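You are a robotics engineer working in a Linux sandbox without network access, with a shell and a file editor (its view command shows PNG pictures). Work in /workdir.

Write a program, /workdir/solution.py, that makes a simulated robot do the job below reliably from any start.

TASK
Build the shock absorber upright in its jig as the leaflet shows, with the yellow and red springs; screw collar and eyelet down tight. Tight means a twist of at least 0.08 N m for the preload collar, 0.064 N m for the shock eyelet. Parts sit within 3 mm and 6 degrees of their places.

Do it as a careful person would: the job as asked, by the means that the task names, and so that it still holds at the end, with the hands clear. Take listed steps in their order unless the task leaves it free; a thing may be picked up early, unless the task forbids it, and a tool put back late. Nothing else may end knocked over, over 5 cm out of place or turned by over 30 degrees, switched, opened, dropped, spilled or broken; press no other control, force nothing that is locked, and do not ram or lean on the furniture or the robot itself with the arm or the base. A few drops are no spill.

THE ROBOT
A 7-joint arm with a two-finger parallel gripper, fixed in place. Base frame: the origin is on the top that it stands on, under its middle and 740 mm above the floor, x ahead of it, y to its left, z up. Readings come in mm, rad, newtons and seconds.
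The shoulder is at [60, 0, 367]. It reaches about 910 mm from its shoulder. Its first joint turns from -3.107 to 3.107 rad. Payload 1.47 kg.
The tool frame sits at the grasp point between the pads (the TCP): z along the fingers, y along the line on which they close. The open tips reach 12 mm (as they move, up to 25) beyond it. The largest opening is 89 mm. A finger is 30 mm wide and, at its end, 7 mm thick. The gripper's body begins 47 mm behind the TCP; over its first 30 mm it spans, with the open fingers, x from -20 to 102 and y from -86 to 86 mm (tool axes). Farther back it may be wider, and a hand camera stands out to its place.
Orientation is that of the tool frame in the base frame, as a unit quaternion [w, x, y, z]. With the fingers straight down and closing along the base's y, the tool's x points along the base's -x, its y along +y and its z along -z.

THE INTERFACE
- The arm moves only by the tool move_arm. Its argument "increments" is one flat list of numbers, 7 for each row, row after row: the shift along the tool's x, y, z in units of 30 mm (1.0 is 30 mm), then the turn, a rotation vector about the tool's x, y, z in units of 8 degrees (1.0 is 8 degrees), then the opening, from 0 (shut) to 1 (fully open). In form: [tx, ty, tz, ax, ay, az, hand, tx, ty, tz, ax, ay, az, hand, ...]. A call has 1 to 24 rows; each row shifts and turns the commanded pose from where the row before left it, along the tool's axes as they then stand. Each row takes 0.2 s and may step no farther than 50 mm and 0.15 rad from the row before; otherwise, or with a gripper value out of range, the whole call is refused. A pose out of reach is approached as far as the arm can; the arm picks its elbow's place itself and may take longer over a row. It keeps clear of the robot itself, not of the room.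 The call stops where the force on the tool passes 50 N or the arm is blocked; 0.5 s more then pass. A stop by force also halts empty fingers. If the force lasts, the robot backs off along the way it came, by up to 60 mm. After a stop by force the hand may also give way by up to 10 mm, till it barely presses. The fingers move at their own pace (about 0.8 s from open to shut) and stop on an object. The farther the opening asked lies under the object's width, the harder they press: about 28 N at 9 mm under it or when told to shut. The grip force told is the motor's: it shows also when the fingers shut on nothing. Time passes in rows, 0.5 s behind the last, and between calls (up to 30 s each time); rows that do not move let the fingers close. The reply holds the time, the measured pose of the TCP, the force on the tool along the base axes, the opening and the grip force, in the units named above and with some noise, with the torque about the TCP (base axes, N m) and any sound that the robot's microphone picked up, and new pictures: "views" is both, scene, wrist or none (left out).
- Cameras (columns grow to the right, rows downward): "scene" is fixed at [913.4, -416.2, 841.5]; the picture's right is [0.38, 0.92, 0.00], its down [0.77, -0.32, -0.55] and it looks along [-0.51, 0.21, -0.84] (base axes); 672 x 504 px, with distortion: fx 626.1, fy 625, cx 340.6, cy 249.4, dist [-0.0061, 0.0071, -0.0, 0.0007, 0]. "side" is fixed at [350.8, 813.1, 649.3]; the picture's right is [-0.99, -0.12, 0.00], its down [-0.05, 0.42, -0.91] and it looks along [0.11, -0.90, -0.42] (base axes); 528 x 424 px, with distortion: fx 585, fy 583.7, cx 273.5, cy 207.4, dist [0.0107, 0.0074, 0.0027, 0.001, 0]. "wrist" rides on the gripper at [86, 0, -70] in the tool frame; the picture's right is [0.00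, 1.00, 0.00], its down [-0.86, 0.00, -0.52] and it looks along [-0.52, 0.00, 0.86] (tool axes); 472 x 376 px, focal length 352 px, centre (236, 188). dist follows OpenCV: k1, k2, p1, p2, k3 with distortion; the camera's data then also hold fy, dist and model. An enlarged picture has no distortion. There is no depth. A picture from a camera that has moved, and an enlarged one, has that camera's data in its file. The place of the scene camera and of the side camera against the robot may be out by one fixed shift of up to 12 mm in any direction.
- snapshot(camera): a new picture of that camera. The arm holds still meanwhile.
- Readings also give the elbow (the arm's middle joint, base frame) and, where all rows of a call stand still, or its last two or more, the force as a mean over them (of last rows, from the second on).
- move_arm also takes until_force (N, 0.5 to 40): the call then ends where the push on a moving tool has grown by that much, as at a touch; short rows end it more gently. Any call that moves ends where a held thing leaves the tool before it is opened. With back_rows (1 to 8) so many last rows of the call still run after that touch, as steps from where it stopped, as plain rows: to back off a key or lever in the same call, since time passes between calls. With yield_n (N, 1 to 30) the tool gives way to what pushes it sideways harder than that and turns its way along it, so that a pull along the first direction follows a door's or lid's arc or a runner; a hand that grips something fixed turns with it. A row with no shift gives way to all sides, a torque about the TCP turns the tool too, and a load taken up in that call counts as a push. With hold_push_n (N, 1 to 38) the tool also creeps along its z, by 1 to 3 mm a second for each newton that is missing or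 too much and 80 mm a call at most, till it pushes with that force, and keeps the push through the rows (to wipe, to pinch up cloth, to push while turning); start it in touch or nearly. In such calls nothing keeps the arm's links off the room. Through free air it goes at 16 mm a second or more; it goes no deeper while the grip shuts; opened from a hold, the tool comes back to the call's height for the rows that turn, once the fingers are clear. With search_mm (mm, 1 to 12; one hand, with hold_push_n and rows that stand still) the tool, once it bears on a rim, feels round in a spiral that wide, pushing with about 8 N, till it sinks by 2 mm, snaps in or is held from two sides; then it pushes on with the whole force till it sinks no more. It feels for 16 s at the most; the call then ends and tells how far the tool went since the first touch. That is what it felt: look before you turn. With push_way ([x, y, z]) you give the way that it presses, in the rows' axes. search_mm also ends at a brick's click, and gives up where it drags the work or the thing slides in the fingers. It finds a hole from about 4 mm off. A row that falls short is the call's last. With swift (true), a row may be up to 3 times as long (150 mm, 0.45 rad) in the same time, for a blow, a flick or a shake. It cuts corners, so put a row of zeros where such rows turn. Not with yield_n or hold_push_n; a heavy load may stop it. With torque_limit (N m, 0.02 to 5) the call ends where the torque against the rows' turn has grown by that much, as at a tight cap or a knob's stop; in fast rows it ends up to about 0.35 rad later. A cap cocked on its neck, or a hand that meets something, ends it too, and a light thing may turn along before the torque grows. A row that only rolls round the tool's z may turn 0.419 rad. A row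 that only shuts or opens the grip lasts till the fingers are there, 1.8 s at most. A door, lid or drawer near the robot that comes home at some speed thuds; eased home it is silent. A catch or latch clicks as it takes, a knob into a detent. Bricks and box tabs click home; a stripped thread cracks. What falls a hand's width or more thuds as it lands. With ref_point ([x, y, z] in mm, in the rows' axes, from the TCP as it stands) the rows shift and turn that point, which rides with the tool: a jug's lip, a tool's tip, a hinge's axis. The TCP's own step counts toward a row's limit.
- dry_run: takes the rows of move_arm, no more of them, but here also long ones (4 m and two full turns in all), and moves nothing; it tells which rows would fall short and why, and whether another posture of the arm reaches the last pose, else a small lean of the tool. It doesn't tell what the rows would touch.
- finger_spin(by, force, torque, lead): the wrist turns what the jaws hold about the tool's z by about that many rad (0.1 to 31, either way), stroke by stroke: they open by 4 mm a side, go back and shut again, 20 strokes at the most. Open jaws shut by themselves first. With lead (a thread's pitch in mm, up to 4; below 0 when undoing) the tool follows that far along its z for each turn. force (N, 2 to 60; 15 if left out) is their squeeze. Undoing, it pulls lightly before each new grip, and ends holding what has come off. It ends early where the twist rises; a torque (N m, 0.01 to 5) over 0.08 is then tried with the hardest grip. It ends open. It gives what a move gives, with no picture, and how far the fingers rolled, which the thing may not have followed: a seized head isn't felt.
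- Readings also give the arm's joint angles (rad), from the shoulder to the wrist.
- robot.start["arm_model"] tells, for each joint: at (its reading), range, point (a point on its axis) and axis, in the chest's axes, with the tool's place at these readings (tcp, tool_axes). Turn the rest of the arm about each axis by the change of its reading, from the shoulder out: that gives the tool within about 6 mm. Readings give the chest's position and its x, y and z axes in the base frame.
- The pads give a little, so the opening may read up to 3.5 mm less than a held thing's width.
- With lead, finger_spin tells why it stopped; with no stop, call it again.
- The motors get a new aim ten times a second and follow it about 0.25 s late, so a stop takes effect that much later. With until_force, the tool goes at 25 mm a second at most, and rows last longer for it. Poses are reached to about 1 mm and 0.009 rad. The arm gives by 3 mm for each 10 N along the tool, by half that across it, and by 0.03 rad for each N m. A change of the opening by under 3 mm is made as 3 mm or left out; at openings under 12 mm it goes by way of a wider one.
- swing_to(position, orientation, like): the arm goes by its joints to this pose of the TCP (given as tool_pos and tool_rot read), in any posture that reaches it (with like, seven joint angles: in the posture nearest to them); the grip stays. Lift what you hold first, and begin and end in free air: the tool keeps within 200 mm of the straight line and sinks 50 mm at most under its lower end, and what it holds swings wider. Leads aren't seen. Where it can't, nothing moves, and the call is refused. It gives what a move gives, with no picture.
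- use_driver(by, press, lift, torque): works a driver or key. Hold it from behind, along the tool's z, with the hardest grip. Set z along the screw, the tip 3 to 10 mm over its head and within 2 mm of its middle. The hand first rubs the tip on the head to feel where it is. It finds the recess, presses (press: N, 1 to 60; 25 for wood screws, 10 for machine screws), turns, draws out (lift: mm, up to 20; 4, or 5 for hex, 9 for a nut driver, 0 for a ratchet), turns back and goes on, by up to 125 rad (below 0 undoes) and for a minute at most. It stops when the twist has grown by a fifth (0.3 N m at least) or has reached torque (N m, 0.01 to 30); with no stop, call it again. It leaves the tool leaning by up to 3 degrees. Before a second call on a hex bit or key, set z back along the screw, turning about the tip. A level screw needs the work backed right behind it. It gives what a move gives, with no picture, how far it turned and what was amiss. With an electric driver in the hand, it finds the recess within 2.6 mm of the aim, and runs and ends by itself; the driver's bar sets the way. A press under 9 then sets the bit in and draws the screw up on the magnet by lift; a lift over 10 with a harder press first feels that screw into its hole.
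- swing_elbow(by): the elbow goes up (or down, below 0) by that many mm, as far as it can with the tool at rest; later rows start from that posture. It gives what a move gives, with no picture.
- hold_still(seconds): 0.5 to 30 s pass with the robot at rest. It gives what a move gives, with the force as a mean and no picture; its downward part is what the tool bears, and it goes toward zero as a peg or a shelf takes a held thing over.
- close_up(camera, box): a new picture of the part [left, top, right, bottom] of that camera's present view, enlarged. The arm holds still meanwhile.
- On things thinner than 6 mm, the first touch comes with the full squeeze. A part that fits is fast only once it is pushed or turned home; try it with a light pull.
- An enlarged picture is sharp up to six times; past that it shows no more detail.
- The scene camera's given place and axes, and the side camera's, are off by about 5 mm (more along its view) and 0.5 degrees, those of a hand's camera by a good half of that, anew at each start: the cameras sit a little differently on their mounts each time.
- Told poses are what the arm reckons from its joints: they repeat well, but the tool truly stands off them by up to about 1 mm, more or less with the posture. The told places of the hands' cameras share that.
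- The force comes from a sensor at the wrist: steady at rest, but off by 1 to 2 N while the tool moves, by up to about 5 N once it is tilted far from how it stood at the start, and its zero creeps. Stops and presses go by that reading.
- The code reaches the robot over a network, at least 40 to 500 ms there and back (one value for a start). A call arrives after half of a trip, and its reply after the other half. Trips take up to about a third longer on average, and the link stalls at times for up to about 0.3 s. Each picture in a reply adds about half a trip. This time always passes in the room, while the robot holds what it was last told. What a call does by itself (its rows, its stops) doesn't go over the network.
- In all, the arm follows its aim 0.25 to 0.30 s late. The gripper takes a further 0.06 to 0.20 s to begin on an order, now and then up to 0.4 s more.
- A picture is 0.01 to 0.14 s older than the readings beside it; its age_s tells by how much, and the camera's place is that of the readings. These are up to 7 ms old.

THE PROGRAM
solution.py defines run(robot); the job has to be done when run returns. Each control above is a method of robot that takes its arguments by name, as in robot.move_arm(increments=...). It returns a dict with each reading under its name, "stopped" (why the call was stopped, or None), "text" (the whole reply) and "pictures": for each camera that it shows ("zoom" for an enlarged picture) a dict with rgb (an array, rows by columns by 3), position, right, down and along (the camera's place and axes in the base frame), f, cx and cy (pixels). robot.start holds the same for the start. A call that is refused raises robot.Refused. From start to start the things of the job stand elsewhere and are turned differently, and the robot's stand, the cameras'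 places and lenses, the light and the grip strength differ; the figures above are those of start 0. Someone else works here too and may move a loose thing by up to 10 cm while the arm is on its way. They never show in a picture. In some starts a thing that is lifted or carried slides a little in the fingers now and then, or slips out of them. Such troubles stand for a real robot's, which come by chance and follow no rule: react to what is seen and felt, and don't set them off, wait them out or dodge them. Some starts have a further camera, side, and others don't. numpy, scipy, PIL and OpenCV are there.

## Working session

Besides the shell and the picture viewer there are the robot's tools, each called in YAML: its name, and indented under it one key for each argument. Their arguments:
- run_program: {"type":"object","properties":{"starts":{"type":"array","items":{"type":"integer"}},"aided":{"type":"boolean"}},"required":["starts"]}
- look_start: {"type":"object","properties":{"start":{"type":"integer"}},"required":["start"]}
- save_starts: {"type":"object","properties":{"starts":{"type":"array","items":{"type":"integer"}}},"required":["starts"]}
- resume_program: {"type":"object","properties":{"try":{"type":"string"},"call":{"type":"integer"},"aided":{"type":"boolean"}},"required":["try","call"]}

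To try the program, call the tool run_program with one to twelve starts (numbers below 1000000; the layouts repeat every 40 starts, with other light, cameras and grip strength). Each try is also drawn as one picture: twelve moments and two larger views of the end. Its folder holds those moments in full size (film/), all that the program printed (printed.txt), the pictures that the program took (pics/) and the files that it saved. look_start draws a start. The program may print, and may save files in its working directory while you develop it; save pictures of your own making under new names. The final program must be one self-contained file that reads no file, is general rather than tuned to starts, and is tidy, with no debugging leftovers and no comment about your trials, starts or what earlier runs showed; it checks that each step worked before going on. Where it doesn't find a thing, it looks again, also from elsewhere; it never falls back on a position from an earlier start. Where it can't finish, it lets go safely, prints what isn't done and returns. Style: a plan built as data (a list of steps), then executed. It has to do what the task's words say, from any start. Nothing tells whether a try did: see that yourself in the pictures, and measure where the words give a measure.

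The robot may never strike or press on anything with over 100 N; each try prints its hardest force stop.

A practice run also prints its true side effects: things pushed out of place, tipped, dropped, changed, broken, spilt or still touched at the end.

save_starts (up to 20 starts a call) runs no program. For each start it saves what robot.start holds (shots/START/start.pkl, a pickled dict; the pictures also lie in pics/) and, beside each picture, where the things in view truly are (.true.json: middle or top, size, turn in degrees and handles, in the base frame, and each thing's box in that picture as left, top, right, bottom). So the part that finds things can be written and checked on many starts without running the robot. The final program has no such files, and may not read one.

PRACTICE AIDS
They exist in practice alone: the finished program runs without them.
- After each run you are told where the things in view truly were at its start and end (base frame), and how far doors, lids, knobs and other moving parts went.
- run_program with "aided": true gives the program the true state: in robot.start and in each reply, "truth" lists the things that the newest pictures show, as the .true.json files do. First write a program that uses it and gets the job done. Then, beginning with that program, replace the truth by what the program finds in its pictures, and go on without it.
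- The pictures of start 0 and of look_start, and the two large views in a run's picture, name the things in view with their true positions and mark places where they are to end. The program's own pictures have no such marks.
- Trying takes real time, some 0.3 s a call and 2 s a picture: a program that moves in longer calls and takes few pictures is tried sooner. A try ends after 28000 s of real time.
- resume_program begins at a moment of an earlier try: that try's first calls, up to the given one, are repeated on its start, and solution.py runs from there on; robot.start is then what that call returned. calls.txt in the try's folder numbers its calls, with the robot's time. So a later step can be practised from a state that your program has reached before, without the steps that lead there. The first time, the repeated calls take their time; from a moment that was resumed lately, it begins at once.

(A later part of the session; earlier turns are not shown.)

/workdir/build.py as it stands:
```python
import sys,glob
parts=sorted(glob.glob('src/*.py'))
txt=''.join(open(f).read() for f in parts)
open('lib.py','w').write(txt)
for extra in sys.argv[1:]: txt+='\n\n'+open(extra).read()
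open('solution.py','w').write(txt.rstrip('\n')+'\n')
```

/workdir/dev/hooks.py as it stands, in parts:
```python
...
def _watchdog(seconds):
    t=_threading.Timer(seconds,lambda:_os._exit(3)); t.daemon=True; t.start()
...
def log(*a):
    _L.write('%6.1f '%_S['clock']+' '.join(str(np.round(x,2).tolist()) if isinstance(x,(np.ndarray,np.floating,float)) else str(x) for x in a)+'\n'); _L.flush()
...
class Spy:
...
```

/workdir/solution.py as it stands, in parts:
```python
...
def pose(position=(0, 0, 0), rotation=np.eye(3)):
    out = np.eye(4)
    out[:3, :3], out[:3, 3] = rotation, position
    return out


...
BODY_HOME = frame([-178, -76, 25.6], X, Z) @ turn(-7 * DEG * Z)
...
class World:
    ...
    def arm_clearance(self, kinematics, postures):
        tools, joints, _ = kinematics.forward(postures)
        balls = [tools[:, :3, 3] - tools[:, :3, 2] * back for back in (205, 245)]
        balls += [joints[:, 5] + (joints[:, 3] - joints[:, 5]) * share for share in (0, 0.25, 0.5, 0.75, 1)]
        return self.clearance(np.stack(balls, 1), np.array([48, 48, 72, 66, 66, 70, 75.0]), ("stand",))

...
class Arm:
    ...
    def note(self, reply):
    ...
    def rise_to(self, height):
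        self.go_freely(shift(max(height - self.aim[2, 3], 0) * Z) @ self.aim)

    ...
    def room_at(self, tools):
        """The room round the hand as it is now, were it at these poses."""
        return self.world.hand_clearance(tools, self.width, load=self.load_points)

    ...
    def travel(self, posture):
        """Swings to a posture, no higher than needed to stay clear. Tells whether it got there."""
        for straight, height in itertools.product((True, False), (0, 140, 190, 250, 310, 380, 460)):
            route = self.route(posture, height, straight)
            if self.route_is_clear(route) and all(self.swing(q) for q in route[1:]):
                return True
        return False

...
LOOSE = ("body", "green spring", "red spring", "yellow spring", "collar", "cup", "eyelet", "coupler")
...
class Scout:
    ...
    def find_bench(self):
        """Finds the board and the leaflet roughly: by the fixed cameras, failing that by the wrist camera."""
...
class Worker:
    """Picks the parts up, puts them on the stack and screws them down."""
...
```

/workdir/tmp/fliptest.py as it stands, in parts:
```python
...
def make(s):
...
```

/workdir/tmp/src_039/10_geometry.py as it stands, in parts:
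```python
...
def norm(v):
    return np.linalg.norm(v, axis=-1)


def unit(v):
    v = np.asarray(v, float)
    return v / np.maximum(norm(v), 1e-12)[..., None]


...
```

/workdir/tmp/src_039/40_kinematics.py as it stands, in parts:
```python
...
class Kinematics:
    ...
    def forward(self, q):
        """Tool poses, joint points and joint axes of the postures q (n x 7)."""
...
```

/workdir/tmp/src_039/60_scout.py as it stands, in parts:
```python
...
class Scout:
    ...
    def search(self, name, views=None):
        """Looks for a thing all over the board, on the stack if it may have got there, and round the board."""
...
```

```bash
cd /workdir && cat src/20_shapes.py src/30_vision.py; cat off.py tools.py
```

```text
# ---------------------------------------------------------------- solids

def slab_span(start, way, half):
    """Where rays enter and leave the layer |coordinate| < half."""
    way = np.where(np.abs(way) < 1e-9, 1e-9, way)
    return -start / way - half / np.abs(way), -start / way + half / np.abs(way)


def circle_span(start, way, radius):
    """Where rays enter and leave a cylinder round the z axis."""
    a = np.sum(way[:, :2] ** 2, 1) + 1e-12
    middle = -np.sum(start[:, :2] * way[:, :2], 1) / a
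    square = middle ** 2 - (np.sum(start[:, :2] ** 2, 1) - radius ** 2) / a
    half = np.sqrt(np.abs(square)) * np.sign(square)
    return middle - half, middle + half


def spread(low, high, spacing):
    return np.linspace(low, high, int(np.ceil((high - low) / spacing)) + 1)


def line_edges(a, b, spacing, weight=1.0):
    """Points, directions and weights along a straight edge."""
    a, b = np.asarray(a, float), np.asarray(b, float)
    count = int(np.ceil(norm(b - a) / spacing))
    points = a + (b - a) * ((np.arange(count) + 0.5) / count)[:, None]
    return points, np.tile(unit(b - a), (count, 1)), np.full(count, weight)


def loop_edges(corners, spacing):
    return joined(line_edges(a, b, spacing) for a, b in zip(corners, np.roll(corners, 1, 0)))


def rectangle(half_x, half_y, z):
    return np.array([[half_x, half_y, z], [-half_x, half_y, z], [-half_x, -half_y, z], [half_x, -half_y, z]])


def joined(pieces):
    return tuple(np.concatenate(column) for column in zip(*pieces))


class Box:
    def __init__(self, x, y, z, place=np.eye(4)):
        spans = np.sort(np.array([x, y, z], float), 1)
        self.half = (spans[:, 1] - spans[:, 0]) / 2
        self.place = place @ shift(spans.mean(1))

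    def distance(self, points):
        out = np.abs(points) - self.half
        return norm(np.maximum(out, 0)) + np.minimum(out.max(-1), 0)

    def blocks(self, start, way):
        enter, leave = slab_span(start, way, self.half - 0.2)
        return np.maximum(enter.max(1), 0) < np.minimum(leave.min(1), 1)

    def edges(self, eye, spacing):
        top, bottom = (rectangle(*self.half * [1, 1, side]) for side in (1, -1))
        return joined([loop_edges(top, spacing), loop_edges(bottom, spacing)]
                      + [line_edges(a, b, spacing) for a, b in zip(top, bottom)])

    def surface(self, spacing):
        grid = np.array(list(itertools.product(*(spread(-h, h, spacing) for h in self.half))))
        return grid[self.distance(grid) > -1e-6]


class Tube:
    """A cylinder along z with rounded rims and perhaps a bore."""

    def __init__(self, radius, z, bore=0.0, fillet=0.6, place=np.eye(4)):
        self.radius, self.bore, self.fillet = radius, bore, fillet
        self.half = np.array([radius, radius, abs(z[1] - z[0]) / 2])
        self.place = place @ shift([0, 0, np.mean(z)])

    def distance(self, points):
        out = np.stack([norm(points[..., :2]) - self.radius, np.abs(points[..., 2]) - self.half[2]], -1)
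        return norm(np.maximum(out, 0)) + np.minimum(out.max(-1), 0)

    def blocks(self, start, way):
        skin = 0.1 + 0.3 * self.fillet
        low, high = slab_span(start[:, 2], way[:, 2], self.half[2] - skin)
        enter, leave = circle_span(start, way, self.radius - skin)
        enter, leave = np.maximum(np.maximum(enter, low), 0), np.minimum(np.minimum(leave, high), 1)
        if not self.bore:
            return enter < leave
        hole = circle_span(start, way, self.bore + 0.1)
        return (enter < leave) & ~((hole[0] <= enter) & (leave <= hole[1]))

    def edges(self, eye, spacing):
        radius, height, fillet = self.radius, self.half[2], self.fillet
        pieces = []
        for up in (Z, -Z):
            out = self.spokes(radius, spacing)
            along = np.cross(Z, out)
            core = out * (radius - fillet) + up * (height - fillet)
            side = unit(np.cross(along, eye - core))
            side *= np.sign(np.sum(side * (out + up), 1))[:, None]
            outline = (np.sum(side * out, 1) >= 0) & (side @ up >= 0)
            rim = core + fillet * np.where(outline[:, None], side, unit(out + up))
            pieces.append((rim, along, np.where(outline, 1.0, 0.3 if fillet < 2 else 0.0)))
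            if self.bore:
                out = self.spokes(self.bore, spacing)
                pieces.append((out * self.bore + up * height, np.cross(Z, out), np.full(len(out), 0.7)))
        if norm(eye[:2]) > radius + 1:
            for side in (1, -1):
                out = radius * heading(np.arctan2(eye[1], eye[0]) + side * np.arccos(radius / norm(eye[:2])))
                foreshortening = np.sin(angle_between(eye, Z))
                pieces.append(line_edges(out - Z * (height - fillet), out + Z * (height - fillet),
                                         spacing / max(foreshortening, 0.2)))
        return joined(pieces)

    def surface(self, spacing):
        wall = self.spokes(self.radius, spacing) * self.radius
        return np.concatenate([wall + Z * z for z in spread(-self.half[2], self.half[2], spacing)])

    @staticmethod
    def spokes(radius, spacing):
        return heading(np.linspace(0, 2 * np.pi, max(12, int(2 * np.pi * radius / spacing)), endpoint=False))


def bar(a, b, wide, thick, across):
    """A box from point a to point b that is `thick` along the direction `across`."""
    way = np.subtract(b, a)
    return Box((-thick / 2, thick / 2), (-wide / 2, wide / 2), (0, norm(way)), frame(a, way, across))


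class Shape:
    """A rigid thing made of solids. Marks are edges drawn on it besides those of the solids."""

    def __init__(self, *solids, marks=None, spacing=1.6):
        self.solids, self.marks, self.spacing = solids, marks, spacing
        self.inward = [inverse(solid.place) for solid in solids]
        corners = np.concatenate([moved(solid.place, solid.half * list(itertools.product((1, -1), repeat=3)))
                                  for solid in solids])
        self.low, self.high = corners.min(0), corners.max(0)

    def distance(self, points):
        return np.min([solid.distance(moved(T, points)) for solid, T in zip(self.solids, self.inward)], 0)

    def hides(self, points, eye):
        hidden = np.zeros(len(points), bool)
        for solid, T in zip(self.solids, self.inward):
            start = moved(T, points)
            hidden |= solid.blocks(start, moved(T, eye) - start)
        return hidden

    def surface(self, spacing):
        return np.concatenate([moved(solid.place, solid.surface(spacing)) for solid in self.solids])

    def outline(self, eye):
        """Points, directions and weights of the edges that show from the eye."""
        pieces = [self.marks] if self.marks else []
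        for solid, T in zip(self.solids, self.inward):
            points, directions, weights = solid.edges(moved(T, eye), self.spacing)
            pieces.append((moved(solid.place, points), directions @ T[:3, :3], weights))
        points, directions, weights = joined(pieces)
        shown = (weights > 0) & ~self.hides(points, eye)
        return points[shown], directions[shown], weights[shown]


class Spring(Shape):
    """A right-handed coil with closed ends; as an obstacle it counts as its envelope."""
    WIRE = 1.5

    def __init__(self, length, coils, colour):
        super().__init__(Tube(18, (-length / 2, length / 2), bore=14.6))
        self.colour = colour
        turns = np.linspace(0, coils, int(coils * 72) + 1)
        end, rise = length / 2 - self.WIRE, 2.3
        height = np.interp(turns, [0, 0.9, coils - 0.9, coils], [-end, rise - end, end - rise, end])
        self.wire = 16.3 * heading(2 * np.pi * turns) + height[:, None] * Z
        self.wire_way = unit(np.gradient(self.wire, axis=0))


# ---------------------------------------------------------------- seeing

def smooth(image, sigma):
    return cv2.GaussianBlur(image, (0, 0), sigma)


def sample(image, uv):
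    """The image's values at the pixel places uv (... x 2); nought outside."""
    flat = np.clip(uv, -9, 9999).astype(np.float32).reshape(-1, uv.shape[-2], 2)
    values = cv2.remap(image, flat, None, cv2.INTER_LINEAR)
    return values.reshape(uv.shape[:-1] + image.shape[2:])


class Lens:
    """What has been learnt about a camera: its colour cast, and its error on the hand."""

    def __init__(self):
        self.gain = np.ones(3, np.float32)
        self.error = np.eye(4)


class View:
    """A picture with its camera. For the wrist camera, the hand is its fingers and its load as (shape, pose in the tool)."""

    def __init__(self, picture, lens, tool=None, hand=()):
        self.rgb, self.lens, self.tool, self.hand = np.asarray(picture["rgb"]), lens, tool, hand
        self.told = pose(picture["position"], np.column_stack([picture[k] for k in ("right", "down", "along")]))
        self.focal = np.array([picture["f"], picture.get("fy") or picture["f"]], float)
        self.centre = np.array([picture["cx"], picture["cy"]], float) - 0.5
        self.size = np.array(self.rgb.shape[1::-1])
        self.masks = {}

    @property
    def camera(self):
        return self.told if self.tool is None else self.tool @ self.lens.error @ inverse(self.tool) @ self.told

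    @property
    def eye(self):
        return self.camera[:3, 3]

    def from_hand(self):
        """The same view as one of the hand's load, with the tool frame in place of the base frame."""
        view = copy.copy(self)
        view.told, view.tool, view.hand = inverse(self.tool) @ self.told, np.eye(4), self.hand[:1]
        return view

    def project(self, points):
        local = moved(inverse(self.camera), points)
        return self.centre + self.focal * local[..., :2] / np.maximum(local[..., 2:], 1e-3)

    def pixel(self, point):
        """Millimetres per pixel at a point."""
        return norm(point - self.eye) / self.focal[0]

    def sees(self, points, screens=()):
        """Which points lie in the picture and behind neither the hand nor a screen (shape, pose)."""
        uv, eye = self.project(points), self.eye
        seen = np.all((uv > 2) & (uv < self.size - 3), 1)
        for shape, T in [*((shape, self.tool @ T) for shape, T in self.hand), *screens]:
            seen[seen] = ~shape.hides(moved(inverse(T), points[seen]), moved(inverse(T), eye))
        return seen

    def image(self):
        return smooth(self.rgb.astype(np.float32) * self.lens.gain, 0.9)

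    def edges(self):
        """Squared contrast times (cos, sin) of twice its direction, in units of a faint edge."""
        level = smooth(self.image.mean(2), 4)[..., None] + 25
        gx, gy = (cv2.Sobel(self.image, cv2.CV_32F, *order) / level for order in ((1, 0), (0, 1)))
        field = np.dstack([np.sum(gx * gx - gy * gy, 2), np.sum(2 * gx * gy, 2)])
        return field / np.float32(max(0.15 ** 2, 6 * np.median(norm(field))))

    def paleness(self):
        """High on the grey board and the white leaflet, low on wood, walls and floor."""
        red, blue = self.image[..., 0], self.image[..., 2]
        return smooth((blue - red - 8) / (blue + red + 20), 1)

    def mask(self, colour):
        """How surely each pixel has this colour, from 0 to 1."""
        if colour not in self.masks:
            r, g, b = np.moveaxis(self.image, 2, 0)
            grey = (r + g + b) / 3
            if colour == "red":
                excess = (r - np.maximum(g, b)) / (r + 12) - 0.36
            elif colour == "green":
                excess = (g - np.maximum(r, b)) / (g + 12) - 0.14
            elif colour == "blue":
                excess = (b - r) / (b + 12) - 0.38
            elif colour == "yellow":
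                yellowness = (g - b) / (g + 8)
                around = cv2.morphologyEx(smooth(yellowness, 2), cv2.MORPH_OPEN, np.ones((25, 25), np.uint8))
                excess = np.minimum(yellowness - 0.34 - 0.6 * np.clip(around, 0, 0.3), 0.26 - np.abs(g / (r + 1) - 0.82))
            else:
                excess = np.minimum(0.56 - grey / np.percentile(grey, 85), 0.29 - np.ptp(self.image, axis=2) / (grey + 20))
            self.masks[colour] = np.clip(0.5 + 5 * excess, 0, 1).astype(np.float32)
        return self.masks[colour]


def doubled_normal(direction):
    """(cos, sin) of twice the angle of the normal to an image direction."""
    x, y = np.moveaxis(unit(direction), -1, 0)
    return np.stack([y * y - x * x, -2 * x * y], -1)


def visible_outline(shape, T, view, screens):
    points, directions, weights = shape.outline(moved(inverse(T), view.eye))
    points, directions = moved(T, points), directions @ T[:3, :3].T
    seen = view.sees(points, screens)
    return points[seen], directions[seen], weights[seen]


def match_edges(shape, T, view, reach, screens):
    """Pairs the shape's edges with those of the picture.

    Gives points, the directions across their edges, the picture's offsets along these, weights,
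    and the (found, expected) amount of edge."""
    points, directions, weights = visible_outline(shape, T, view, screens)
    if len(points) < 8:
        return None
    across = unit(np.cross(directions, points - view.eye))
    pixel = view.pixel(points.mean(0))
    reach = max(reach, 0.9 * pixel)
    step = max(0.6 * pixel, reach / 14)
    offsets = step * np.arange(-np.ceil(2 * reach / step) - 1, np.ceil(2 * reach / step) + 2)
    uv = view.project(points)
    lines = uv[:, None] + offsets[:, None] * (view.project(points + across) - uv)[:, None]
    normal = doubled_normal(view.project(points + 0.5 * directions) - uv)
    strength = np.sqrt(np.maximum(np.sum(sample(view.edges, lines) * normal[:, None], 2), 0))
    before, here, after = strength[:, :-2], strength[:, 1:-1], strength[:, 2:]
    places = offsets[1:-1] + step * np.clip(0.5 * (after - before) / np.maximum(2 * here - before - after, 1e-6), -1, 1)
    merit = ((here > before) & (here >= after)) * here ** 2 / (here ** 2 + 1) * np.exp(-0.5 * (places / reach) ** 2)
    best = np.arange(len(points)), np.argmax(merit * here ** 0.3, 1)
    found = weights * merit[best]
    return points, across, places[best], found, (found.sum(), weights.sum())


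def match_wire(spring, T, view, reach, screens):
    """As match_edges, for a spring: pairs its wire with the pixels of its colour, both ways."""
    points, directions = moved(T, spring.wire), spring.wire_way @ T[:3, :3].T
    seen = view.sees(points, screens)
    rows, columns = np.nonzero(view.mask(spring.colour) > 0.5)
    if seen.sum() < 20 or len(rows) < 20:
        return None
    points, directions = points[seen], directions[seen]
    across = unit(np.cross(directions, points - view.eye))
    uv = view.project(points)
    stride = view.project(points + across) - uv
    pixels = np.column_stack([columns, rows])
    pixels = pixels[np.all((pixels > uv.min(0) - 8 * norm(stride).max()) & (pixels < uv.max(0) + 8 * norm(stride).max()), 1)]
    if len(pixels) < 20:
        return None
    pixels = pixels[np.random.default_rng(0).permutation(len(pixels))[:1500]]
    own = np.r_[cKDTree(uv).query(pixels)[1], np.arange(len(uv))]
    partner = np.vstack([pixels, pixels[cKDTree(pixels).query(uv)[1]]])
    offsets = np.sum((partner - uv[own]) * stride[own], 1) / norm(stride[own]) ** 2
    apart = norm(partner - uv[own]) / norm(stride[own])
    slack = np.r_[np.full(len(pixels), spring.WIRE + 0.5 * view.pixel(T[:3, 3])), np.full(len(uv), 0.6)]
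    near = 1 / (1 + (np.maximum(apart - slack, 0) / max(reach, 0.4)) ** 2)
    share = np.r_[np.full(len(pixels), 0.4 * len(uv) / len(pixels)), np.full(len(uv), 0.2)]
    covered = near[:len(pixels)].mean() * near[len(pixels):].mean()
    return points[own], across[own], offsets, share * near, (covered * len(uv), len(uv))


def match(shape, *arguments):
    return (match_wire if isinstance(shape, Spring) else match_edges)(shape, *arguments)


def agreement(shape, T, views, screens=(), reach=0.45):
    """The share of the shape's expected edges (or wire) that the views show where they should be."""
    matches = [match(shape, T, view, reach, screens) for view in views]
    found, expected = np.sum([(0, 1e-6)] + [m[4] for m in matches if m], 0)
    return found / expected


FREE = (30, 30, 30, 1, 1, 1)
ON_BOARD = (30, 30, 0.01, 1e-4, 1e-4, 1)


def fit(shape, guess, views, freedom=FREE, axes=np.eye(3), reaches=(3, 2, 1.2, 0.7, 0.45), screens=()):
    """Moves the shape from the guess till it fits the views. Gives (agreement, pose).

    Freedom tells how far it may be expected to shift along and turn about the given axes."""
    T = guess
    spring_back = np.diag(1 / np.square(freedom))
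    for reach in np.repeat(reaches, 2):
        away = np.r_[(T - guess)[:3, 3] @ axes, rotvec_of(T @ inverse(guess)) @ axes]
        H, g = spring_back + np.diag([0.5, 0.5, 0.5, 150, 150, 150]), -spring_back @ away
        for found in filter(None, (match(shape, T, view, reach, screens) for view in views)):
            points, across, offsets, weights, _ = found
            J = np.hstack([across @ axes, np.cross(points - T[:3, 3], across) @ axes])
            H, g = H + 4 * (J.T * weights) @ J, g + 4 * (J.T * weights) @ offsets
        step = np.linalg.solve(H, g)
        T = shift(axes @ step[:3]) @ turn(axes @ step[3:], T[:3, 3]) @ T
    return agreement(shape, T, views, screens), T


def best_fit(shape, guesses, views, **options):
    """Fits the more promising guesses roughly and the best of those fully."""
    if len(guesses) > 14:
        guesses = sorted(guesses, key=lambda T: -agreement(shape, T, views, options.get("screens", ()), 2.5))[:14]
    rough = sorted((fit(shape, guess, views, reaches=(4, 2), **options) for guess in guesses), key=lambda f: -f[0])
    return max((fit(shape, T, views, reaches=(2, 1.2, 0.7, 0.45), **options) for _, T in rough[:3]), key=lambda f: f[0])


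def shifted(T):
    """Guesses round a pose."""
    return [shift([x, y, 0]) @ T for x in (0, -3, 3) for y in (0, -3, 3)]


def calibrate(lens, shape, T, views):
    """Finds the wrist camera's error on the hand from views of one thing that stands on the board."""
    spring_back = np.diag(1 / np.square([3, 3, 3, 0.006, 0.006, 0.006]))
    for reach in np.repeat((4, 3, 2, 1.2, 0.7, 0.45), 3):
        H, g = np.eye(9) * 0.1, np.zeros(9)
        H[:6, :6] += spring_back
        g[:6] -= spring_back @ np.r_[lens.error[:3, 3], rotvec_of(lens.error)]
        for view in views:
            found = match(shape, T, view, reach, ())
            if found:
                points, across, offsets, weights, _ = found
                local, way = moved(inverse(view.tool), points), across @ view.tool[:3, :3]
                J = np.column_stack([-way, -np.cross(local, way), across[:, :2], np.cross(points - T[:3, 3], across)[:, 2]])
                H, g = H + (J.T * weights) @ J, g + (J.T * weights) @ offsets
        step = np.linalg.solve(H, g)
        lens.error = shift(step[:3]) @ turn(step[3:6]) @ lens.error
        T = shift([*step[6:8], 0]) @ turn(Z * step[8], T[:3, 3]) @ T
    return T


from lib import *
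import lib, pickle, glob, time
from tools import montage
def load(run,lens=None):
    V=[]; lens=lens or Lens(); sl=Lens()
    with open(run+'/views.pkl','rb') as f:
        while True:
            try: d=pickle.load(f)
            except EOFError: break
            d['rgb']=cv2.imdecode(d.pop('jpg'),1)[:,:,::-1].copy()
            v=View(d,lens if d['tool'] is not None else sl,d['tool'],([(fingers(d['opening']),np.eye(4))]+([(SHAPES[d['load'][0]],d['load'][1])] if d.get('load') else [])) if d['tool'] is not None else ()); v.tag=d['tag']; v.truth=d['truth']; v.d=d; v.number=d['number']; V.append(v)
    return V,lens
def draw(v,items,gain=1.5,scale=1):
    im=(255*(np.clip(v.rgb*v.lens.gain,0,255)/255.)**(1/gain)).astype(np.uint8)[:,:,::-1].copy()
    if scale!=1: im=cv2.resize(im,None,fx=scale,fy=scale,interpolation=cv2.INTER_CUBIC)
    for shape,T in items:
        P=moved(T,shape.wire[::2]) if isinstance(shape,Spring) else visible_outline(shape,T,v,())[0]
        for u in (v.project(P)+0.5)*scale-0.5:
            if np.all(np.abs(u)<5000): cv2.circle(im,(int(u[0]*16),int(u[1]*16)),10,(0,255,0),-1,cv2.LINE_AA,4)
    return im
def board_of(T):
    b=T['body']; B=frame([0,0,0],Z,heading((b['yaw']-90)*DEG)); B[:2,3]=b['centre'][:2]; return B@shift([178,76,0])
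RUNS=sorted(glob.glob('runs/02[12]_*'))
def prep(r):
    V,lens=load(r); T=V[-1].truth; B=board_of(T); J=B@shift([0,35,28])
    cal=[v for v in V if v.tag.startswith('cal')]
    P=moved(B,np.array([[x,y,8] for x in np.arange(-100,100,5) for y in np.arange(-50,120,5) if np.hypot(x,y-35)>62]))
    c=np.concatenate([sample(v.rgb.astype(np.float32),v.project(P[v.sees(P)])) for v in cal[:2]])
    g=np.median(c.mean(1,keepdims=True)/(c+1),0); lens.gain=g.astype(np.float32)
    J1=calibrate(lens,SHAPES['jig'],J,cal)
    return V,lens,T,B,J1
def starts_for(name,p,tilt=None):
    if name=='eyelet': return [frame(p,heading(a),heading(a+np.pi/2)) for a in np.arange(0,360,30)*DEG]
    axes=[Z]+[np.sin(24*DEG)*heading(a)+np.cos(24*DEG)*Z for a in np.arange(6)*np.pi/3]
    if 'spring' in name:
        if tilt and tilt>40: axes=[np.sin(t*DEG)*heading(a)+np.cos(t*DEG)*Z for t in (55,90) for a in np.arange(8)*np.pi/4]
        return [frame(p,a,heading(k*np.pi/2)) for a in axes for k in range(4)]
    return [frame(p,a) for a in axes]
import numpy as np, cv2, glob, json, pickle, os, sys
def montage(files, out, cols=3, scale=1.0, labels=None):
    ims=[cv2.imread(f) if isinstance(f,str) else f for f in files]
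    ims=[cv2.resize(i,None,fx=scale,fy=scale,interpolation=cv2.INTER_AREA if scale<1 else cv2.INTER_CUBIC) for i in ims]
    h=max(i.shape[0] for i in ims); w=max(i.shape[1] for i in ims)
    rows=(len(ims)+cols-1)//cols
    M=np.zeros((rows*h,cols*w,3),np.uint8)
    for k,i in enumerate(ims):
        i=i.copy()
        lab=labels[k] if labels else (files[k] if isinstance(files[k],str) else str(k))
        cv2.putText(i,str(lab)[-40:],(4,14),0,0.45,(0,255,255),1)
        M[(k//cols)*h:(k//cols)*h+i.shape[0],(k%cols)*w:(k%cols)*w+i.shape[1]]=i
    cv2.imwrite(out,M)
def truth(s):
    T={}
    for f in glob.glob('shots/%d/pics/*.true.json'%s):
        for t in json.load(open(f))['things']: T[t['name']]=t
    return T
def proj(pic,P):
    d=np.asarray(P,float)-pic['position']; z=d@pic['along']
    return np.stack([pic['cx']+pic['f']*(d@pic['right'])/z,pic['cy']+pic.get('fy',pic['f'])*(d@pic['down'])/z],-1)
def rect(pic,o,ex,ey,xr,yr,s=6,grid=10,gain=1.0):
    xs=np.arange(xr[0],xr[1],1/s); ys=np.arange(yr[0],yr[1],1/s)
    P=np.asarray(o,float)+xs[None,:,None]*np.asarray(ex,float)+ys[:,None,None]*np.asarray(ey,float)
    uv=proj(pic,P).astype(np.float32)
    im=cv2.remap(np.ascontiguousarray(pic['rgb'][:,:,::-1]),uv[...,0],uv[...,1],cv2.INTER_CUBIC)
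    im=(255*(im/255.)**(1/gain)).astype(np.uint8)
    if grid:
        for x in range(int(np.ceil(xr[0]/grid))*grid,int(xr[1]),grid):
            c=int(round((x-xr[0])*s)); im[::4,c]=(0,255,255); cv2.putText(im,str(x),(c+2,im.shape[0]-4),0,0.4,(0,255,0),1)
        for y in range(int(np.ceil(yr[0]/grid))*grid,int(yr[1]),grid):
            c=int(round((y-yr[0])*s)); im[c,::4]=(0,255,255); cv2.putText(im,str(y),(2,c-2),0,0.4,(0,255,0),1)
    return im
def lp(f): return pickle.load(open(f,'rb'))
def loadpic(f):
    p=json.load(open(f.replace('.png','.json')))
    for k in ('position','right','down','along'): p[k]=np.array(p[k],float)
    p['rgb']=np.ascontiguousarray(cv2.imread(f)[:,:,::-1]); return p
```

```bash
cd /workdir && cat > tmp/ref2.py <<'EOF'
import re,glob,numpy as np
rows=[];flips=0
for r in sorted(glob.glob('runs/03[345789]_*')):
    try: L=open(r+'/log.txt').read().split('\n')
    except: continue
    last=None
    for i,l in enumerate(L):
        m=re.search(r' q (\[.*?\])',l)
        if m:
            q=np.array(eval(m.group(1)))
            if ' swing ' in l and last is not None and q[5]*last[5]<0: flips+=1
            last=q
        if 'REFUSED swing_to' in l:
            like=np.array(eval(l[l.rindex('['):])); rows.append((last.tolist(),like.tolist())); txt=l
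print(flips,'flips ok',sum(a[5]*b[5]<0 for a,b in rows),'flips refused',txt)
u=[]
for a,b in rows:
    if not any(np.abs(np.r_[a,b]-np.r_[c,d]).max()<0.15 for c,d in u): u.append((a,b))
open('tmp/cases.txt','w').write(repr(u)); print(len(u))
EOF
python3 tmp/ref2.py; python3 - <<'EOF'
import sys; sys.path.insert(0,'/workdir'); import os; os.chdir('/workdir')
sys.path.insert(0,'tmp')
from fliptest import *
w=make(0); K=w.arm.kinematics
for a,b in eval(open('tmp/cases.txt').read()):
    T=K.forward(np.linspace(a,b,30))[0]; p=T[:,:3,3]
    d=unit(p[-1]-p[0]); off=norm(np.cross(p-p[0],d)).max()
    print(np.round(p[0]).tolist(),np.round(p[-1]).tolist(),'sink %.0f off %.0f'%(min(p[0,2],p[-1,2])-p[:,2].min(),off),'tz %.2f %.2f max %.2f'%(T[0,2,2],T[-1,2,2],T[:,2,2].max()),'q4 %.1f %.1f'%(a[3],b[3]))
EOF
```

```text
66 flips ok 32 flips refused 1513.6    REFUSED swing_to it found no way there; nothing moved [1.99, -0.33, -1.2, 1.94, 1.13, 0.3, 1.15]
43
[290.0, 236.0, 111.0] [358.0, 219.0, 157.0] sink 5 off 44 tz -0.99 -0.56 max -0.56 q4 2.4 2.8
[291.0, 344.0, 250.0] [499.0, 203.0, 261.0] sink 37 off 43 tz -0.72 -0.65 max -0.65 q4 1.8 1.6
[301.0, 158.0, 250.0] [351.0, 86.0, 250.0] sink 0 off 125 tz -0.71 -0.99 max -0.71 q4 2.8 2.9
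[382.0, -51.0, 249.0] [393.0, -128.0, 248.0] sink 0 off 124 tz -0.70 -0.95 max -0.68 q4 2.5 2.8
[345.0, 33.0, 251.0] [382.0, 23.0, 252.0] sink 0 off 112 tz -0.71 -0.96 max -0.68 q4 2.5 2.9
[231.0, -161.0, 278.0] [344.0, -124.0, 248.0] sink 0 off 177 tz -0.91 -0.81 max -0.67 q4 2.5 2.9
[345.0, -123.0, 380.0] [371.0, -176.0, 381.0] sink 24 off 26 tz -0.81 -0.20 max -0.20 q4 2.3 3.1
[371.0, -179.0, 381.0] [395.0, -231.0, 380.0] sink 0 off 171 tz -0.20 -0.94 max 0.05 q4 3.0 2.4
[205.0, 139.0, 190.0] [491.0, 156.0, 188.0] sink 43 off 66 tz -0.75 -0.81 max -0.75 q4 2.5 2.5
[321.0, -5.0, 313.0] [384.0, 43.0, 310.0] sink 0 off 162 tz -0.91 -0.74 max -0.47 q4 2.6 2.9
[285.0, 96.0, 193.0] [554.0, 111.0, 191.0] sink 6 off 56 tz -0.99 -0.66 max -0.66 q4 2.6 2.4
[186.0, 164.0, 190.0] [500.0, 212.0, 211.0] sink 24 off 66 tz -0.84 -0.78 max -0.78 q4 2.5 2.4
[231.0, 177.0, 110.0] [537.0, 268.0, 160.0] sink 4 off 38 tz -1.00 -0.59 max -0.59 q4 2.6 2.2
[232.0, 160.0, 141.0] [612.0, 174.0, 185.0] sink 26 off 99 tz -0.86 -0.76 max -0.76 q4 2.3 2.1
[537.0, -214.0, 335.0] [454.0, -267.0, 311.0] sink 4 off 32 tz -0.62 -0.98 max -0.62 q4 2.6 2.2
[747.0, 84.0, 125.0] [776.0, 29.0, 115.0] sink 1 off 5 tz -1.00 -0.89 max -0.89 q4 0.9 0.9
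[313.0, 70.0, 309.0] [343.0, 85.0, 309.0] sink 0 off 120 tz -0.83 -0.97 max -0.52 q4 2.6 2.8
[343.0, 88.0, 309.0] [560.0, 152.0, 478.0] sink 0 off 50 tz -0.97 -0.42 max -0.42 q4 2.4 2.3
[559.0, 152.0, 479.0] [579.0, -21.0, 393.0] sink 0 off 72 tz -0.42 -0.79 max -0.35 q4 2.2 2.3
[580.0, -15.0, 392.0] [640.0, 50.0, 688.0] sink 0 off 56 tz -0.79 -0.03 max -0.03 q4 1.7 1.9
[641.0, 45.0, 687.0] [603.0, -109.0, 517.0] sink 0 off 73 tz -0.04 -0.67 max 0.01 q4 1.8 2.1
[633.0, -18.0, 776.0] [578.0, -196.0, 765.0] sink 0 off 59 tz 0.09 -0.09 max 0.20 q4 1.6 1.9
[306.0, 47.0, 189.0] [475.0, 85.0, 189.0] sink 17 off 37 tz -0.90 -0.86 max -0.86 q4 2.4 2.6
[335.0, 42.0, 253.0] [414.0, 40.0, 250.0] sink 0 off 128 tz -0.98 -0.84 max -0.65 q4 2.5 2.6
[349.0, 94.0, 232.0] [500.0, -16.0, 301.0] sink 0 off 27 tz -0.82 -0.84 max -0.69 q4 2.9 2.2
[692.0, 88.0, 142.0] [652.0, 95.0, 137.0] sink 10 off 48 tz -0.53 -0.88 max -0.53 q4 1.2 -0.0
[653.0, 92.0, 189.0] [661.0, 104.0, 190.0] sink 9 off 13 tz -0.88 -0.90 max -0.88 q4 0.7 0.3
[81.0, -193.0, 250.0] [155.0, -67.0, 252.0] sink 0 off 18 tz -0.79 -0.82 max -0.79 q4 2.6 2.9
[153.0, -65.0, 250.0] [225.0, 63.0, 248.0] sink 0 off 21 tz -0.82 -0.84 max -0.82 q4 2.9 2.9
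[224.0, -118.0, 251.0] [412.0, 39.0, 251.0] sink 4 off 154 tz -0.89 -0.86 max -0.73 q4 2.5 2.9
[223.0, -117.0, 249.0] [464.0, 128.0, 249.0] sink 1 off 215 tz -0.89 -0.95 max -0.69 q4 2.5 2.6
[554.0, 111.0, 309.0] [526.0, 29.0, 307.0] sink 0 off 59 tz -0.70 -0.98 max -0.66 q4 2.3 2.3
[300.0, 160.0, 250.0] [349.0, 105.0, 249.0] sink 0 off 121 tz -0.71 -0.94 max -0.69 q4 2.8 3.0
[667.0, 305.0, 138.0] [638.0, 192.0, 139.0] sink 29 off 30 tz -0.80 -0.84 max -0.80 q4 1.2 0.1
[336.0, 30.0, 330.0] [375.0, 135.0, 310.0] sink 0 off 221 tz -0.93 -0.79 max -0.51 q4 2.3 2.7
[373.0, 137.0, 311.0] [586.0, 209.0, 652.0] sink 0 off 83 tz -0.79 -0.06 max -0.06 q4 2.3 2.1
[585.0, 211.0, 657.0] [483.0, 437.0, 426.0] sink 0 off 212 tz -0.05 -0.89 max 0.15 q4 1.9 1.8
[344.0, 36.0, 308.0] [396.0, 15.0, 308.0] sink 0 off 111 tz -0.71 -0.91 max -0.61 q4 2.4 2.8
[295.0, -116.0, 382.0] [481.0, -126.0, 381.0] sink 13 off 204 tz -0.96 -0.79 max -0.45 q4 2.0 2.5
[533.0, -182.0, 441.0] [569.0, -79.0, 460.0] sink 0 off 42 tz -0.50 -0.33 max -0.29 q4 2.2 2.4
[569.0, -79.0, 460.0] [527.0, -23.0, 394.0] sink 0 off 18 tz -0.33 -0.17 max -0.13 q4 2.2 2.5
[286.0, 66.0, 248.0] [501.0, 265.0, 282.0] sink 6 off 76 tz -1.00 -0.74 max -0.69 q4 2.6 2.4
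[503.0, 265.0, 309.0] [535.0, 400.0, 582.0] sink 0 off 89 tz -0.74 -0.26 max -0.19 q4 2.0 1.9
```

```bash
cd /workdir && python3 - <<'EOF'
cases=open('tmp/cases.txt').read()
open('dev/subswing.py','w').write('''
CASES='''+cases+'''
def run(robot):
    _watchdog(1200)
    r=Spy(robot); w=Worker(r); arm=w.arm; K=arm.kinematics
    w.scout.find_bench()
    P=w.world.poses; P['body']=P['board']@BODY_HOME
    for n in LOOSE[1:]:
        t=_S['truth'].get(n)
        if t: P[n]=pose(t['centre'])
    rng=np.random.default_rng(int(np.asarray(robot.start['pictures']['scene']['rgb']).sum()))
    def sw(q):
        T=K.forward(q)[0][0]; x,y,z,ww=Rotation.from_matrix(T[:3,:3]).as_quat().tolist()
        try: rep=r.swing_to(position=T[:3,3].tolist(),orientation=[ww,x,y,z],like=list(map(float,q)))
        except r.Refused: return 'R'
        arm.aim=T; arm.note(rep)
        return '%.1f'%np.abs(arm.joints-q).max()+('STOP' if arm.stopped else '')
    n=0; t0=time.time()
    for k in rng.permutation(len(CASES)):
        a,b=map(np.array,CASES[k])
        if time.time()-t0>420 or n>=9: break
        if max(K.forward([a,b])[0][:,2,3])>500 or b[3]<0.5: continue
        line=np.linspace(a,b,30)
        if arm.room_at(K.forward(line)[0]).min()<19 or w.world.arm_clearance(K,line).min()<15: continue
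        try:
            if not arm.travel(a): log('CASE',k,'no travel'); continue
        except Trouble as e: log('CASE',k,'trouble',e); continue
        n+=1; off=np.abs(arm.joints-a).max(); out=sw(b); subs=[]
        if out=='R':
            for q in np.linspace(arm.joints,b,7)[1:]:
                subs.append('%.2f:'%q[5]+sw(q))
                if np.abs(arm.joints-q).max()>1.2: break
        log('CASE',k,'off %.1f'%off,'whole',out,'subs',' '.join(subs))
    arm.rise_to(330)
    log('END')
''')
EOF
python3 build.py dev/hooks.py dev/subswing.py && python3 -c "import ast;ast.parse(open('solution.py').read())"
```

```text
(no output)
```

run_program:
  starts: [0,1,2,3,4,5,6,7]
  aided: true

```text
start 0: the program ran to its end; ended at 100 s after 40 calls; force stops 0; side effects: none; picture: runs/040_start0/film.png
truly, at the start (base frame, mm): shock body middle [611.0, -348.0, 26.0], turned -135.0 degrees; short spring middle [549.0, -159.0, 22.0], turned 127.0 degrees; spring coupler middle [521.0, -379.0, 15.0], turned 79.0 degrees; long red spring middle [282.0, -91.0, 43.0], turned 162.0 degrees; spring cup middle [402.0, -98.0, 15.0], turned 169.0 degrees; preload collar middle [220.0, -268.0, 15.0], turned -121.0 degrees; shock eyelet middle [540.0, -220.0, 14.0], turned -114.0 degrees; long green spring middle [240.0, -170.0, 43.0], turned 135.0 degrees; shock kit board middle [431.0, -276.0, 12.0], turned 135.0 degrees; shock jig middle [407.0, -300.0, 28.0], turned 135.0 degrees
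truly, at the end (base frame, mm): shock body middle [611.0, -348.0, 26.0], turned -135.0 degrees; short spring middle [549.0, -159.0, 22.0], turned 127.0 degrees; spring coupler middle [521.0, -379.0, 15.0], turned 79.0 degrees; long red spring middle [282.0, -91.0, 43.0], turned 162.0 degrees; spring cup middle [402.0, -98.0, 15.0], turned 169.0 degrees; preload collar middle [220.0, -268.0, 15.0], turned -121.0 degrees; shock eyelet middle [540.0, -220.0, 14.0], turned -114.0 degrees; long green spring middle [240.0, -170.0, 43.0], turned 135.0 degrees; shock jig middle [407.0, -300.0, 28.0], turned 135.0 degrees; shock kit board middle [431.0, -276.0, 12.0], turned 135.0 degrees

start 1: the program ran to its end; ended at 98 s after 41 calls; force stops 0; side effects: none; picture: runs/040_start1/film.png
truly, at the start (base frame, mm): shock body middle [678.0, 186.0, 26.0], turned -90.0 degrees; short spring middle [415.0, 274.0, 22.0], turned -87.0 degrees; spring coupler middle [519.0, -21.0, 15.0], turned -38.0 degrees; long red spring middle [295.0, -12.0, 43.0], turned 62.0 degrees; spring cup middle [334.0, 251.0, 15.0], turned -134.0 degrees; preload collar middle [764.0, 254.0, 15.0], turned -180.0 degrees; shock eyelet middle [422.0, 15.0, 14.0], turned 43.0 degrees; long green spring middle [290.0, 50.0, 43.0], turned 180.0 degrees; shock kit board middle [500.0, 110.0, 12.0], turned 180.0 degrees
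truly, at the end (base frame, mm): shock body middle [678.0, 186.0, 26.0], turned -90.0 degrees; short spring middle [415.0, 274.0, 22.0], turned -87.0 degrees; spring coupler middle [519.0, -21.0, 15.0], turned -38.0 degrees; long red spring middle [295.0, -12.0, 43.0], turned 62.0 degrees; spring cup middle [334.0, 251.0, 15.0], turned -134.0 degrees; preload collar middle [764.0, 254.0, 15.0], turned -180.0 degrees; shock eyelet middle [422.0, 15.0, 14.0], turned 43.0 degrees

start 2: the program ran to its end; ended at 93 s after 40 calls; force stops 0; side effects: none; picture: runs/040_start2/film.png
truly, at the start (base frame, mm): shock body middle [611.0, -348.0, 26.0], turned -135.0 degrees; short spring middle [644.0, -293.0, 26.0], turned 48.0 degrees; spring coupler middle [315.0, -343.0, 15.0], turned -35.0 degrees; long red spring middle [575.0, -233.0, 43.0], turned 24.0 degrees; spring cup middle [277.0, -115.0, 15.0], turned -36.0 degrees; preload collar middle [534.0, -161.0, 14.0], turned 27.0 degrees; shock eyelet middle [317.0, -47.0, 14.0], turned -107.0 degrees; shock leaflet middle [222.0, -473.0, 133.0], turned 139.0 degrees; shock jig middle [407.0, -300.0, 28.0], turned 135.0 degrees; long green spring middle [240.0, -170.0, 43.0], turned 135.0 degrees; shock kit board middle [431.0, -276.0, 12.0], turned 135.0 degrees
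truly, at the end (base frame, mm): shock body middle [611.0, -348.0, 26.0], turned -135.0 degrees; short spring middle [644.0, -293.0, 26.0], turned 48.0 degrees; spring coupler middle [315.0, -343.0, 15.0], turned -35.0 degrees; long red spring middle [575.0, -233.0, 43.0], turned 24.0 degrees; spring cup middle [277.0, -115.0, 15.0], turned -36.0 degrees; preload collar middle [534.0, -161.0, 14.0], turned 27.0 degrees; shock eyelet middle [317.0, -47.0, 14.0], turned -107.0 degrees; long green spring middle [240.0, -170.0, 43.0], turned 135.0 degrees

start 3: the program ran to its end; ended at 122 s after 60 calls; force stops 0; side effects: none; picture: runs/040_start3/film.png
truly, at the start (base frame, mm): shock body middle [578.0, 136.0, 26.0], turned -90.0 degrees; short spring middle [518.0, -102.0, 22.0], turned 75.0 degrees; spring coupler middle [280.0, 73.0, 15.0], turned 159.0 degrees; long red spring middle [444.0, 188.0, 43.0], turned -83.0 degrees; spring cup middle [269.0, -43.0, 15.0], turned -46.0 degrees; preload collar middle [321.0, 200.0, 15.0], turned -41.0 degrees; shock eyelet middle [166.0, 219.0, 10.0], turned 58.0 degrees; shock jig middle [400.0, 25.0, 28.0], turned 180.0 degrees; shock kit board middle [400.0, 60.0, 12.0], turned 180.0 degrees; shock leaflet middle [416.0, -253.0, 133.0], turned -177.0 degrees; long green spring middle [190.0, 0.0, 43.0], turned 180.0 degrees
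truly, at the end (base frame, mm): shock body middle [578.0, 136.0, 26.0], turned -90.0 degrees; short spring middle [518.0, -102.0, 22.0], turned 75.0 degrees; spring coupler middle [280.0, 73.0, 15.0], turned 159.0 degrees; long red spring middle [444.0, 188.0, 43.0], turned -83.0 degrees; spring cup middle [269.0, -43.0, 15.0], turned -46.0 degrees; preload collar middle [321.0, 200.0, 15.0], turned -41.0 degrees; shock eyelet middle [166.0, 219.0, 10.0], turned 58.0 degrees; shock jig middle [400.0, 25.0, 28.0], turned 180.0 degrees; shock kit board middle [400.0, 60.0, 12.0], turned 180.0 degrees; long green spring middle [190.0, 0.0, 43.0], turned 180.0 degrees; shock leaflet middle [416.0, -253.0, 133.0], turned -177.0 degrees

start 4: the program ran to its end; ended at 95 s after 38 calls; force stops 0; side effects: none; picture: runs/040_start4/film.png
truly, at the start (base frame, mm): shock body middle [678.0, 136.0, 26.0], turned -90.0 degrees; short spring middle [608.0, 225.0, 22.0], turned -148.0 degrees; spring coupler middle [564.0, -103.0, 11.0], turned -34.0 degrees; long red spring middle [695.0, -78.0, 43.0], turned 80.0 degrees; spring cup middle [368.0, 51.0, 15.0], turned 123.0 degrees; preload collar middle [650.0, 46.0, 15.0], turned -171.0 degrees; shock eyelet middle [448.0, 223.0, 8.0], turned 61.0 degrees; shock kit board middle [500.0, 60.0, 12.0], turned 180.0 degrees; long green spring middle [290.0, 0.0, 43.0], turned 180.0 degrees; shock jig middle [500.0, 25.0, 28.0], turned 180.0 degrees
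truly, at the end (base frame, mm): shock body middle [678.0, 136.0, 26.0], turned -90.0 degrees; short spring middle [608.0, 225.0, 22.0], turned -148.0 degrees; spring coupler middle [564.0, -103.0, 11.0], turned -34.0 degrees; long red spring middle [695.0, -78.0, 43.0], turned 80.0 degrees; spring cup middle [368.0, 51.0, 15.0], turned 123.0 degrees; preload collar middle [650.0, 46.0, 15.0], turned -171.0 degrees; shock eyelet middle [448.0, 223.0, 8.0], turned 61.0 degrees; shock jig middle [500.0, 25.0, 28.0], turned 180.0 degrees; shock kit board middle [500.0, 60.0, 12.0], turned 180.0 degrees; long green spring middle [290.0, 0.0, 43.0], turned 180.0 degrees

start 5: the program ran to its end; ended at 95 s after 37 calls; force stops 0; side effects: none; picture: runs/040_start5/film.png
truly, at the start (base frame, mm): shock body middle [578.0, 186.0, 26.0], turned -90.0 degrees; short spring middle [608.0, -30.0, 26.0], turned 171.0 degrees; spring coupler middle [535.0, 121.0, 15.0], turned 131.0 degrees; long red spring middle [199.0, 145.0, 43.0], turned -45.0 degrees; spring cup middle [487.0, -38.0, 15.0], turned 153.0 degrees; preload collar middle [230.0, 210.0, 15.0], turned -158.0 degrees; shock eyelet middle [343.0, 252.0, 14.0], turned 65.0 degrees; shock leaflet middle [376.0, -229.0, 133.0], turned 171.0 degrees; shock jig middle [400.0, 75.0, 28.0], turned 180.0 degrees; shock kit board middle [400.0, 110.0, 12.0], turned 180.0 degrees; long green spring middle [190.0, 50.0, 43.0], turned 180.0 degrees
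truly, at the end (base frame, mm): shock body middle [578.0, 186.0, 26.0], turned -90.0 degrees; short spring middle [608.0, -30.0, 26.0], turned 171.0 degrees; spring coupler middle [535.0, 121.0, 15.0], turned 131.0 degrees; long red spring middle [199.0, 145.0, 43.0], turned -45.0 degrees; spring cup middle [487.0, -38.0, 15.0], turned 153.0 degrees; preload collar middle [230.0, 210.0, 15.0], turned -158.0 degrees; shock eyelet middle [343.0, 252.0, 14.0], turned 65.0 degrees; shock jig middle [400.0, 75.0, 28.0], turned 180.0 degrees; shock kit board middle [400.0, 110.0, 12.0], turned 180.0 degrees; shock leaflet middle [376.0, -229.0, 133.0], turned 171.0 degrees; long green spring middle [190.0, 50.0, 43.0], turned 180.0 degrees

start 6: the program ran to its end; ended at 132 s after 54 calls; force stops 0; side effects: none; picture: runs/040_start6/film.png
truly, at the start (base frame, mm): shock body middle [678.0, 136.0, 26.0], turned -90.0 degrees; short spring middle [642.0, -42.0, 26.0], turned -178.0 degrees; spring coupler middle [369.0, 67.0, 15.0], turned -50.0 degrees; long red spring middle [386.0, -44.0, 43.0], turned 126.0 degrees; spring cup middle [382.0, 200.0, 15.0], turned -78.0 degrees; preload collar middle [448.0, 201.0, 15.0], turned 50.0 degrees; shock eyelet middle [555.0, 175.0, 14.0], turned -27.0 degrees
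truly, at the end (base frame, mm): shock body middle [678.0, 136.0, 26.0], turned -90.0 degrees; short spring middle [642.0, -42.0, 26.0], turned -178.0 degrees; spring coupler middle [369.0, 67.0, 15.0], turned -50.0 degrees; long red spring middle [386.0, -44.0, 43.0], turned 126.0 degrees; spring cup middle [382.0, 200.0, 15.0], turned -78.0 degrees; preload collar middle [448.0, 201.0, 15.0], turned 50.0 degrees; shock eyelet middle [555.0, 175.0, 14.0], turned -27.0 degrees; long green spring middle [290.0, 0.0, 43.0], turned 180.0 degrees; shock jig middle [500.0, 25.0, 28.0], turned 180.0 degrees; shock kit board middle [500.0, 60.0, 12.0], turned 180.0 degrees; shock leaflet middle [489.0, -225.0, 133.0], turned -177.0 degrees

start 7: the program ran to its end; ended at 136 s after 80 calls; force stops 0; side effects: none; picture: runs/040_start7/film.png
truly, at the start (base frame, mm): shock body middle [628.0, 236.0, 26.0], turned -90.0 degrees; short spring middle [630.0, 13.0, 26.0], turned -22.0 degrees; spring coupler middle [428.0, 284.0, 15.0], turned 99.0 degrees; long red spring middle [266.0, 299.0, 43.0], turned -175.0 degrees; spring cup middle [308.0, 32.0, 15.0], turned 102.0 degrees; preload collar middle [546.0, 100.0, 15.0], turned 36.0 degrees; shock eyelet middle [272.0, 213.0, 14.0], turned 49.0 degrees; shock kit board middle [450.0, 160.0, 12.0], turned 180.0 degrees; long green spring middle [240.0, 100.0, 43.0], turned 180.0 degrees; shock jig middle [450.0, 125.0, 28.0], turned 180.0 degrees
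truly, at the end (base frame, mm): shock body middle [628.0, 236.0, 26.0], turned -90.0 degrees; short spring middle [630.0, 13.0, 26.0], turned -22.0 degrees; spring coupler middle [428.0, 284.0, 15.0], turned 99.0 degrees; long red spring middle [266.0, 299.0, 43.0], turned -175.0 degrees; spring cup middle [308.0, 32.0, 15.0], turned 102.0 degrees; preload collar middle [546.0, 100.0, 15.0], turned 36.0 degrees; shock eyelet middle [272.0, 213.0, 14.0], turned 49.0 degrees; shock jig middle [450.0, 125.0, 28.0], turned 180.0 degrees; shock kit board middle [450.0, 160.0, 12.0], turned 180.0 degrees; long green spring middle [240.0, 100.0, 43.0], turned 180.0 degrees
```

```bash
cd /workdir && grep -h CASE runs/040_*/log.txt | cut -c8- | sort -k2 -n
```

```text
CASE 0 off 0.0 whole 0.1 subs 
CASE 0 off 0.0 whole 0.1 subs 
CASE 0 off 0.0 whole 0.1 subs 
CASE 1 off 0.0 whole 0.0 subs 
CASE 1 off 0.0 whole 0.0 subs 
CASE 1 off 0.0 whole 0.0 subs 
CASE 1 off 0.0 whole 0.0 subs 
CASE 2 off 0.0 whole 0.0 subs 
CASE 2 off 0.0 whole R subs -0.54:0.0 -0.28:0.0 -0.02:0.0 0.23:0.0 0.49:0.0 0.75:0.0
CASE 2 off 0.1 whole 0.0 subs 
CASE 3 off 0.0 whole 0.0 subs 
CASE 3 off 0.0 whole 0.0 subs 
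CASE 3 off 0.0 whole 0.0 subs 
CASE 3 off 0.1 whole 0.0 subs 
CASE 4 off 0.1 whole 0.0 subs 
CASE 5 off 0.1 whole 0.0 subs 
CASE 6 off 0.0 whole R subs -1.18:0.0 -1.04:0.0 -0.90:0.0 -0.76:0.1 -0.62:0.1 -0.48:R
CASE 7 no travel
CASE 7 off 0.0 whole 0.0 subs 
CASE 7 off 0.0 whole 0.0 subs 
CASE 8 off 0.0 whole 0.0 subs 
CASE 9 off 0.1 whole 0.0 subs 
CASE 9 off 0.1 whole 0.0 subs 
CASE 9 off 0.1 whole 0.0 subs 
CASE 10 off 0.0 whole 0.0 subs 
CASE 10 off 0.0 whole 0.0 subs 
CASE 10 off 0.0 whole 0.0 subs 
CASE 10 off 0.0 whole 0.0 subs 
CASE 11 off 0.0 whole 0.1 subs 
CASE 11 off 0.1 whole 0.0 subs 
CASE 12 off 0.0 whole 0.1 subs 
CASE 12 off 0.0 whole 0.1 subs 
CASE 12 off 0.1 whole 0.0 subs 
CASE 13 off 0.0 whole 0.0 subs 
CASE 14 off 0.0 whole 0.0 subs 
CASE 15 off 0.0 whole 0.0 subs 
CASE 15 off 0.0 whole 0.0 subs 
CASE 15 off 0.0 whole 0.0 subs 
CASE 16 off 0.0 whole 0.0 subs 
CASE 16 off 0.0 whole 0.0 subs 
CASE 16 off 0.0 whole 0.0 subs 
CASE 17 off 0.0 whole 0.1 subs 
CASE 17 off 0.0 whole 0.1 subs 
CASE 18 off 0.0 whole 0.0 subs 
CASE 18 off 0.0 whole 0.1 subs 
CASE 18 off 0.1 whole 0.0 subs 
CASE 18 off 0.1 whole 0.1 subs 
CASE 22 off 0.0 whole 0.1 subs 
CASE 22 off 0.0 whole 0.1 subs 
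CASE 23 off 0.0 whole 0.0 subs 
CASE 23 off 0.1 whole 0.0 subs 
CASE 24 off 0.0 whole 0.1 subs 
CASE 24 off 0.0 whole 0.1 subs 
CASE 24 off 0.0 whole 0.1 subs 
CASE 24 off 0.1 whole 0.1 subs 
CASE 29 off 0.1 whole 0.0 subs 
CASE 30 off 0.2 whole 0.0 subs 
CASE 31 off 0.1 whole 0.0 subs 
CASE 31 off 0.1 whole 0.0 subs 
CASE 31 off 0.1 whole 0.0 subs 
CASE 31 off 0.1 whole 0.1 subs 
CASE 32 off 0.0 whole 0.0 subs 
CASE 32 off 0.0 whole 0.0 subs 
CASE 34 off 0.1 whole 0.0 subs 
CASE 34 off 0.1 whole 0.0 subs 
CASE 34 off 0.1 whole 0.0 subs 
CASE 37 off 0.2 whole 0.0 subs 
CASE 38 off 0.3 whole 0.0 subs 
CASE 40 off 0.0 whole 0.0 subs 
CASE 40 off 0.0 whole 0.0 subs 
CASE 40 off 0.0 whole 0.0 subs 
CASE 41 off 0.0 whole 0.0 subs 
CASE 41 off 0.0 whole 0.0 subs 
```

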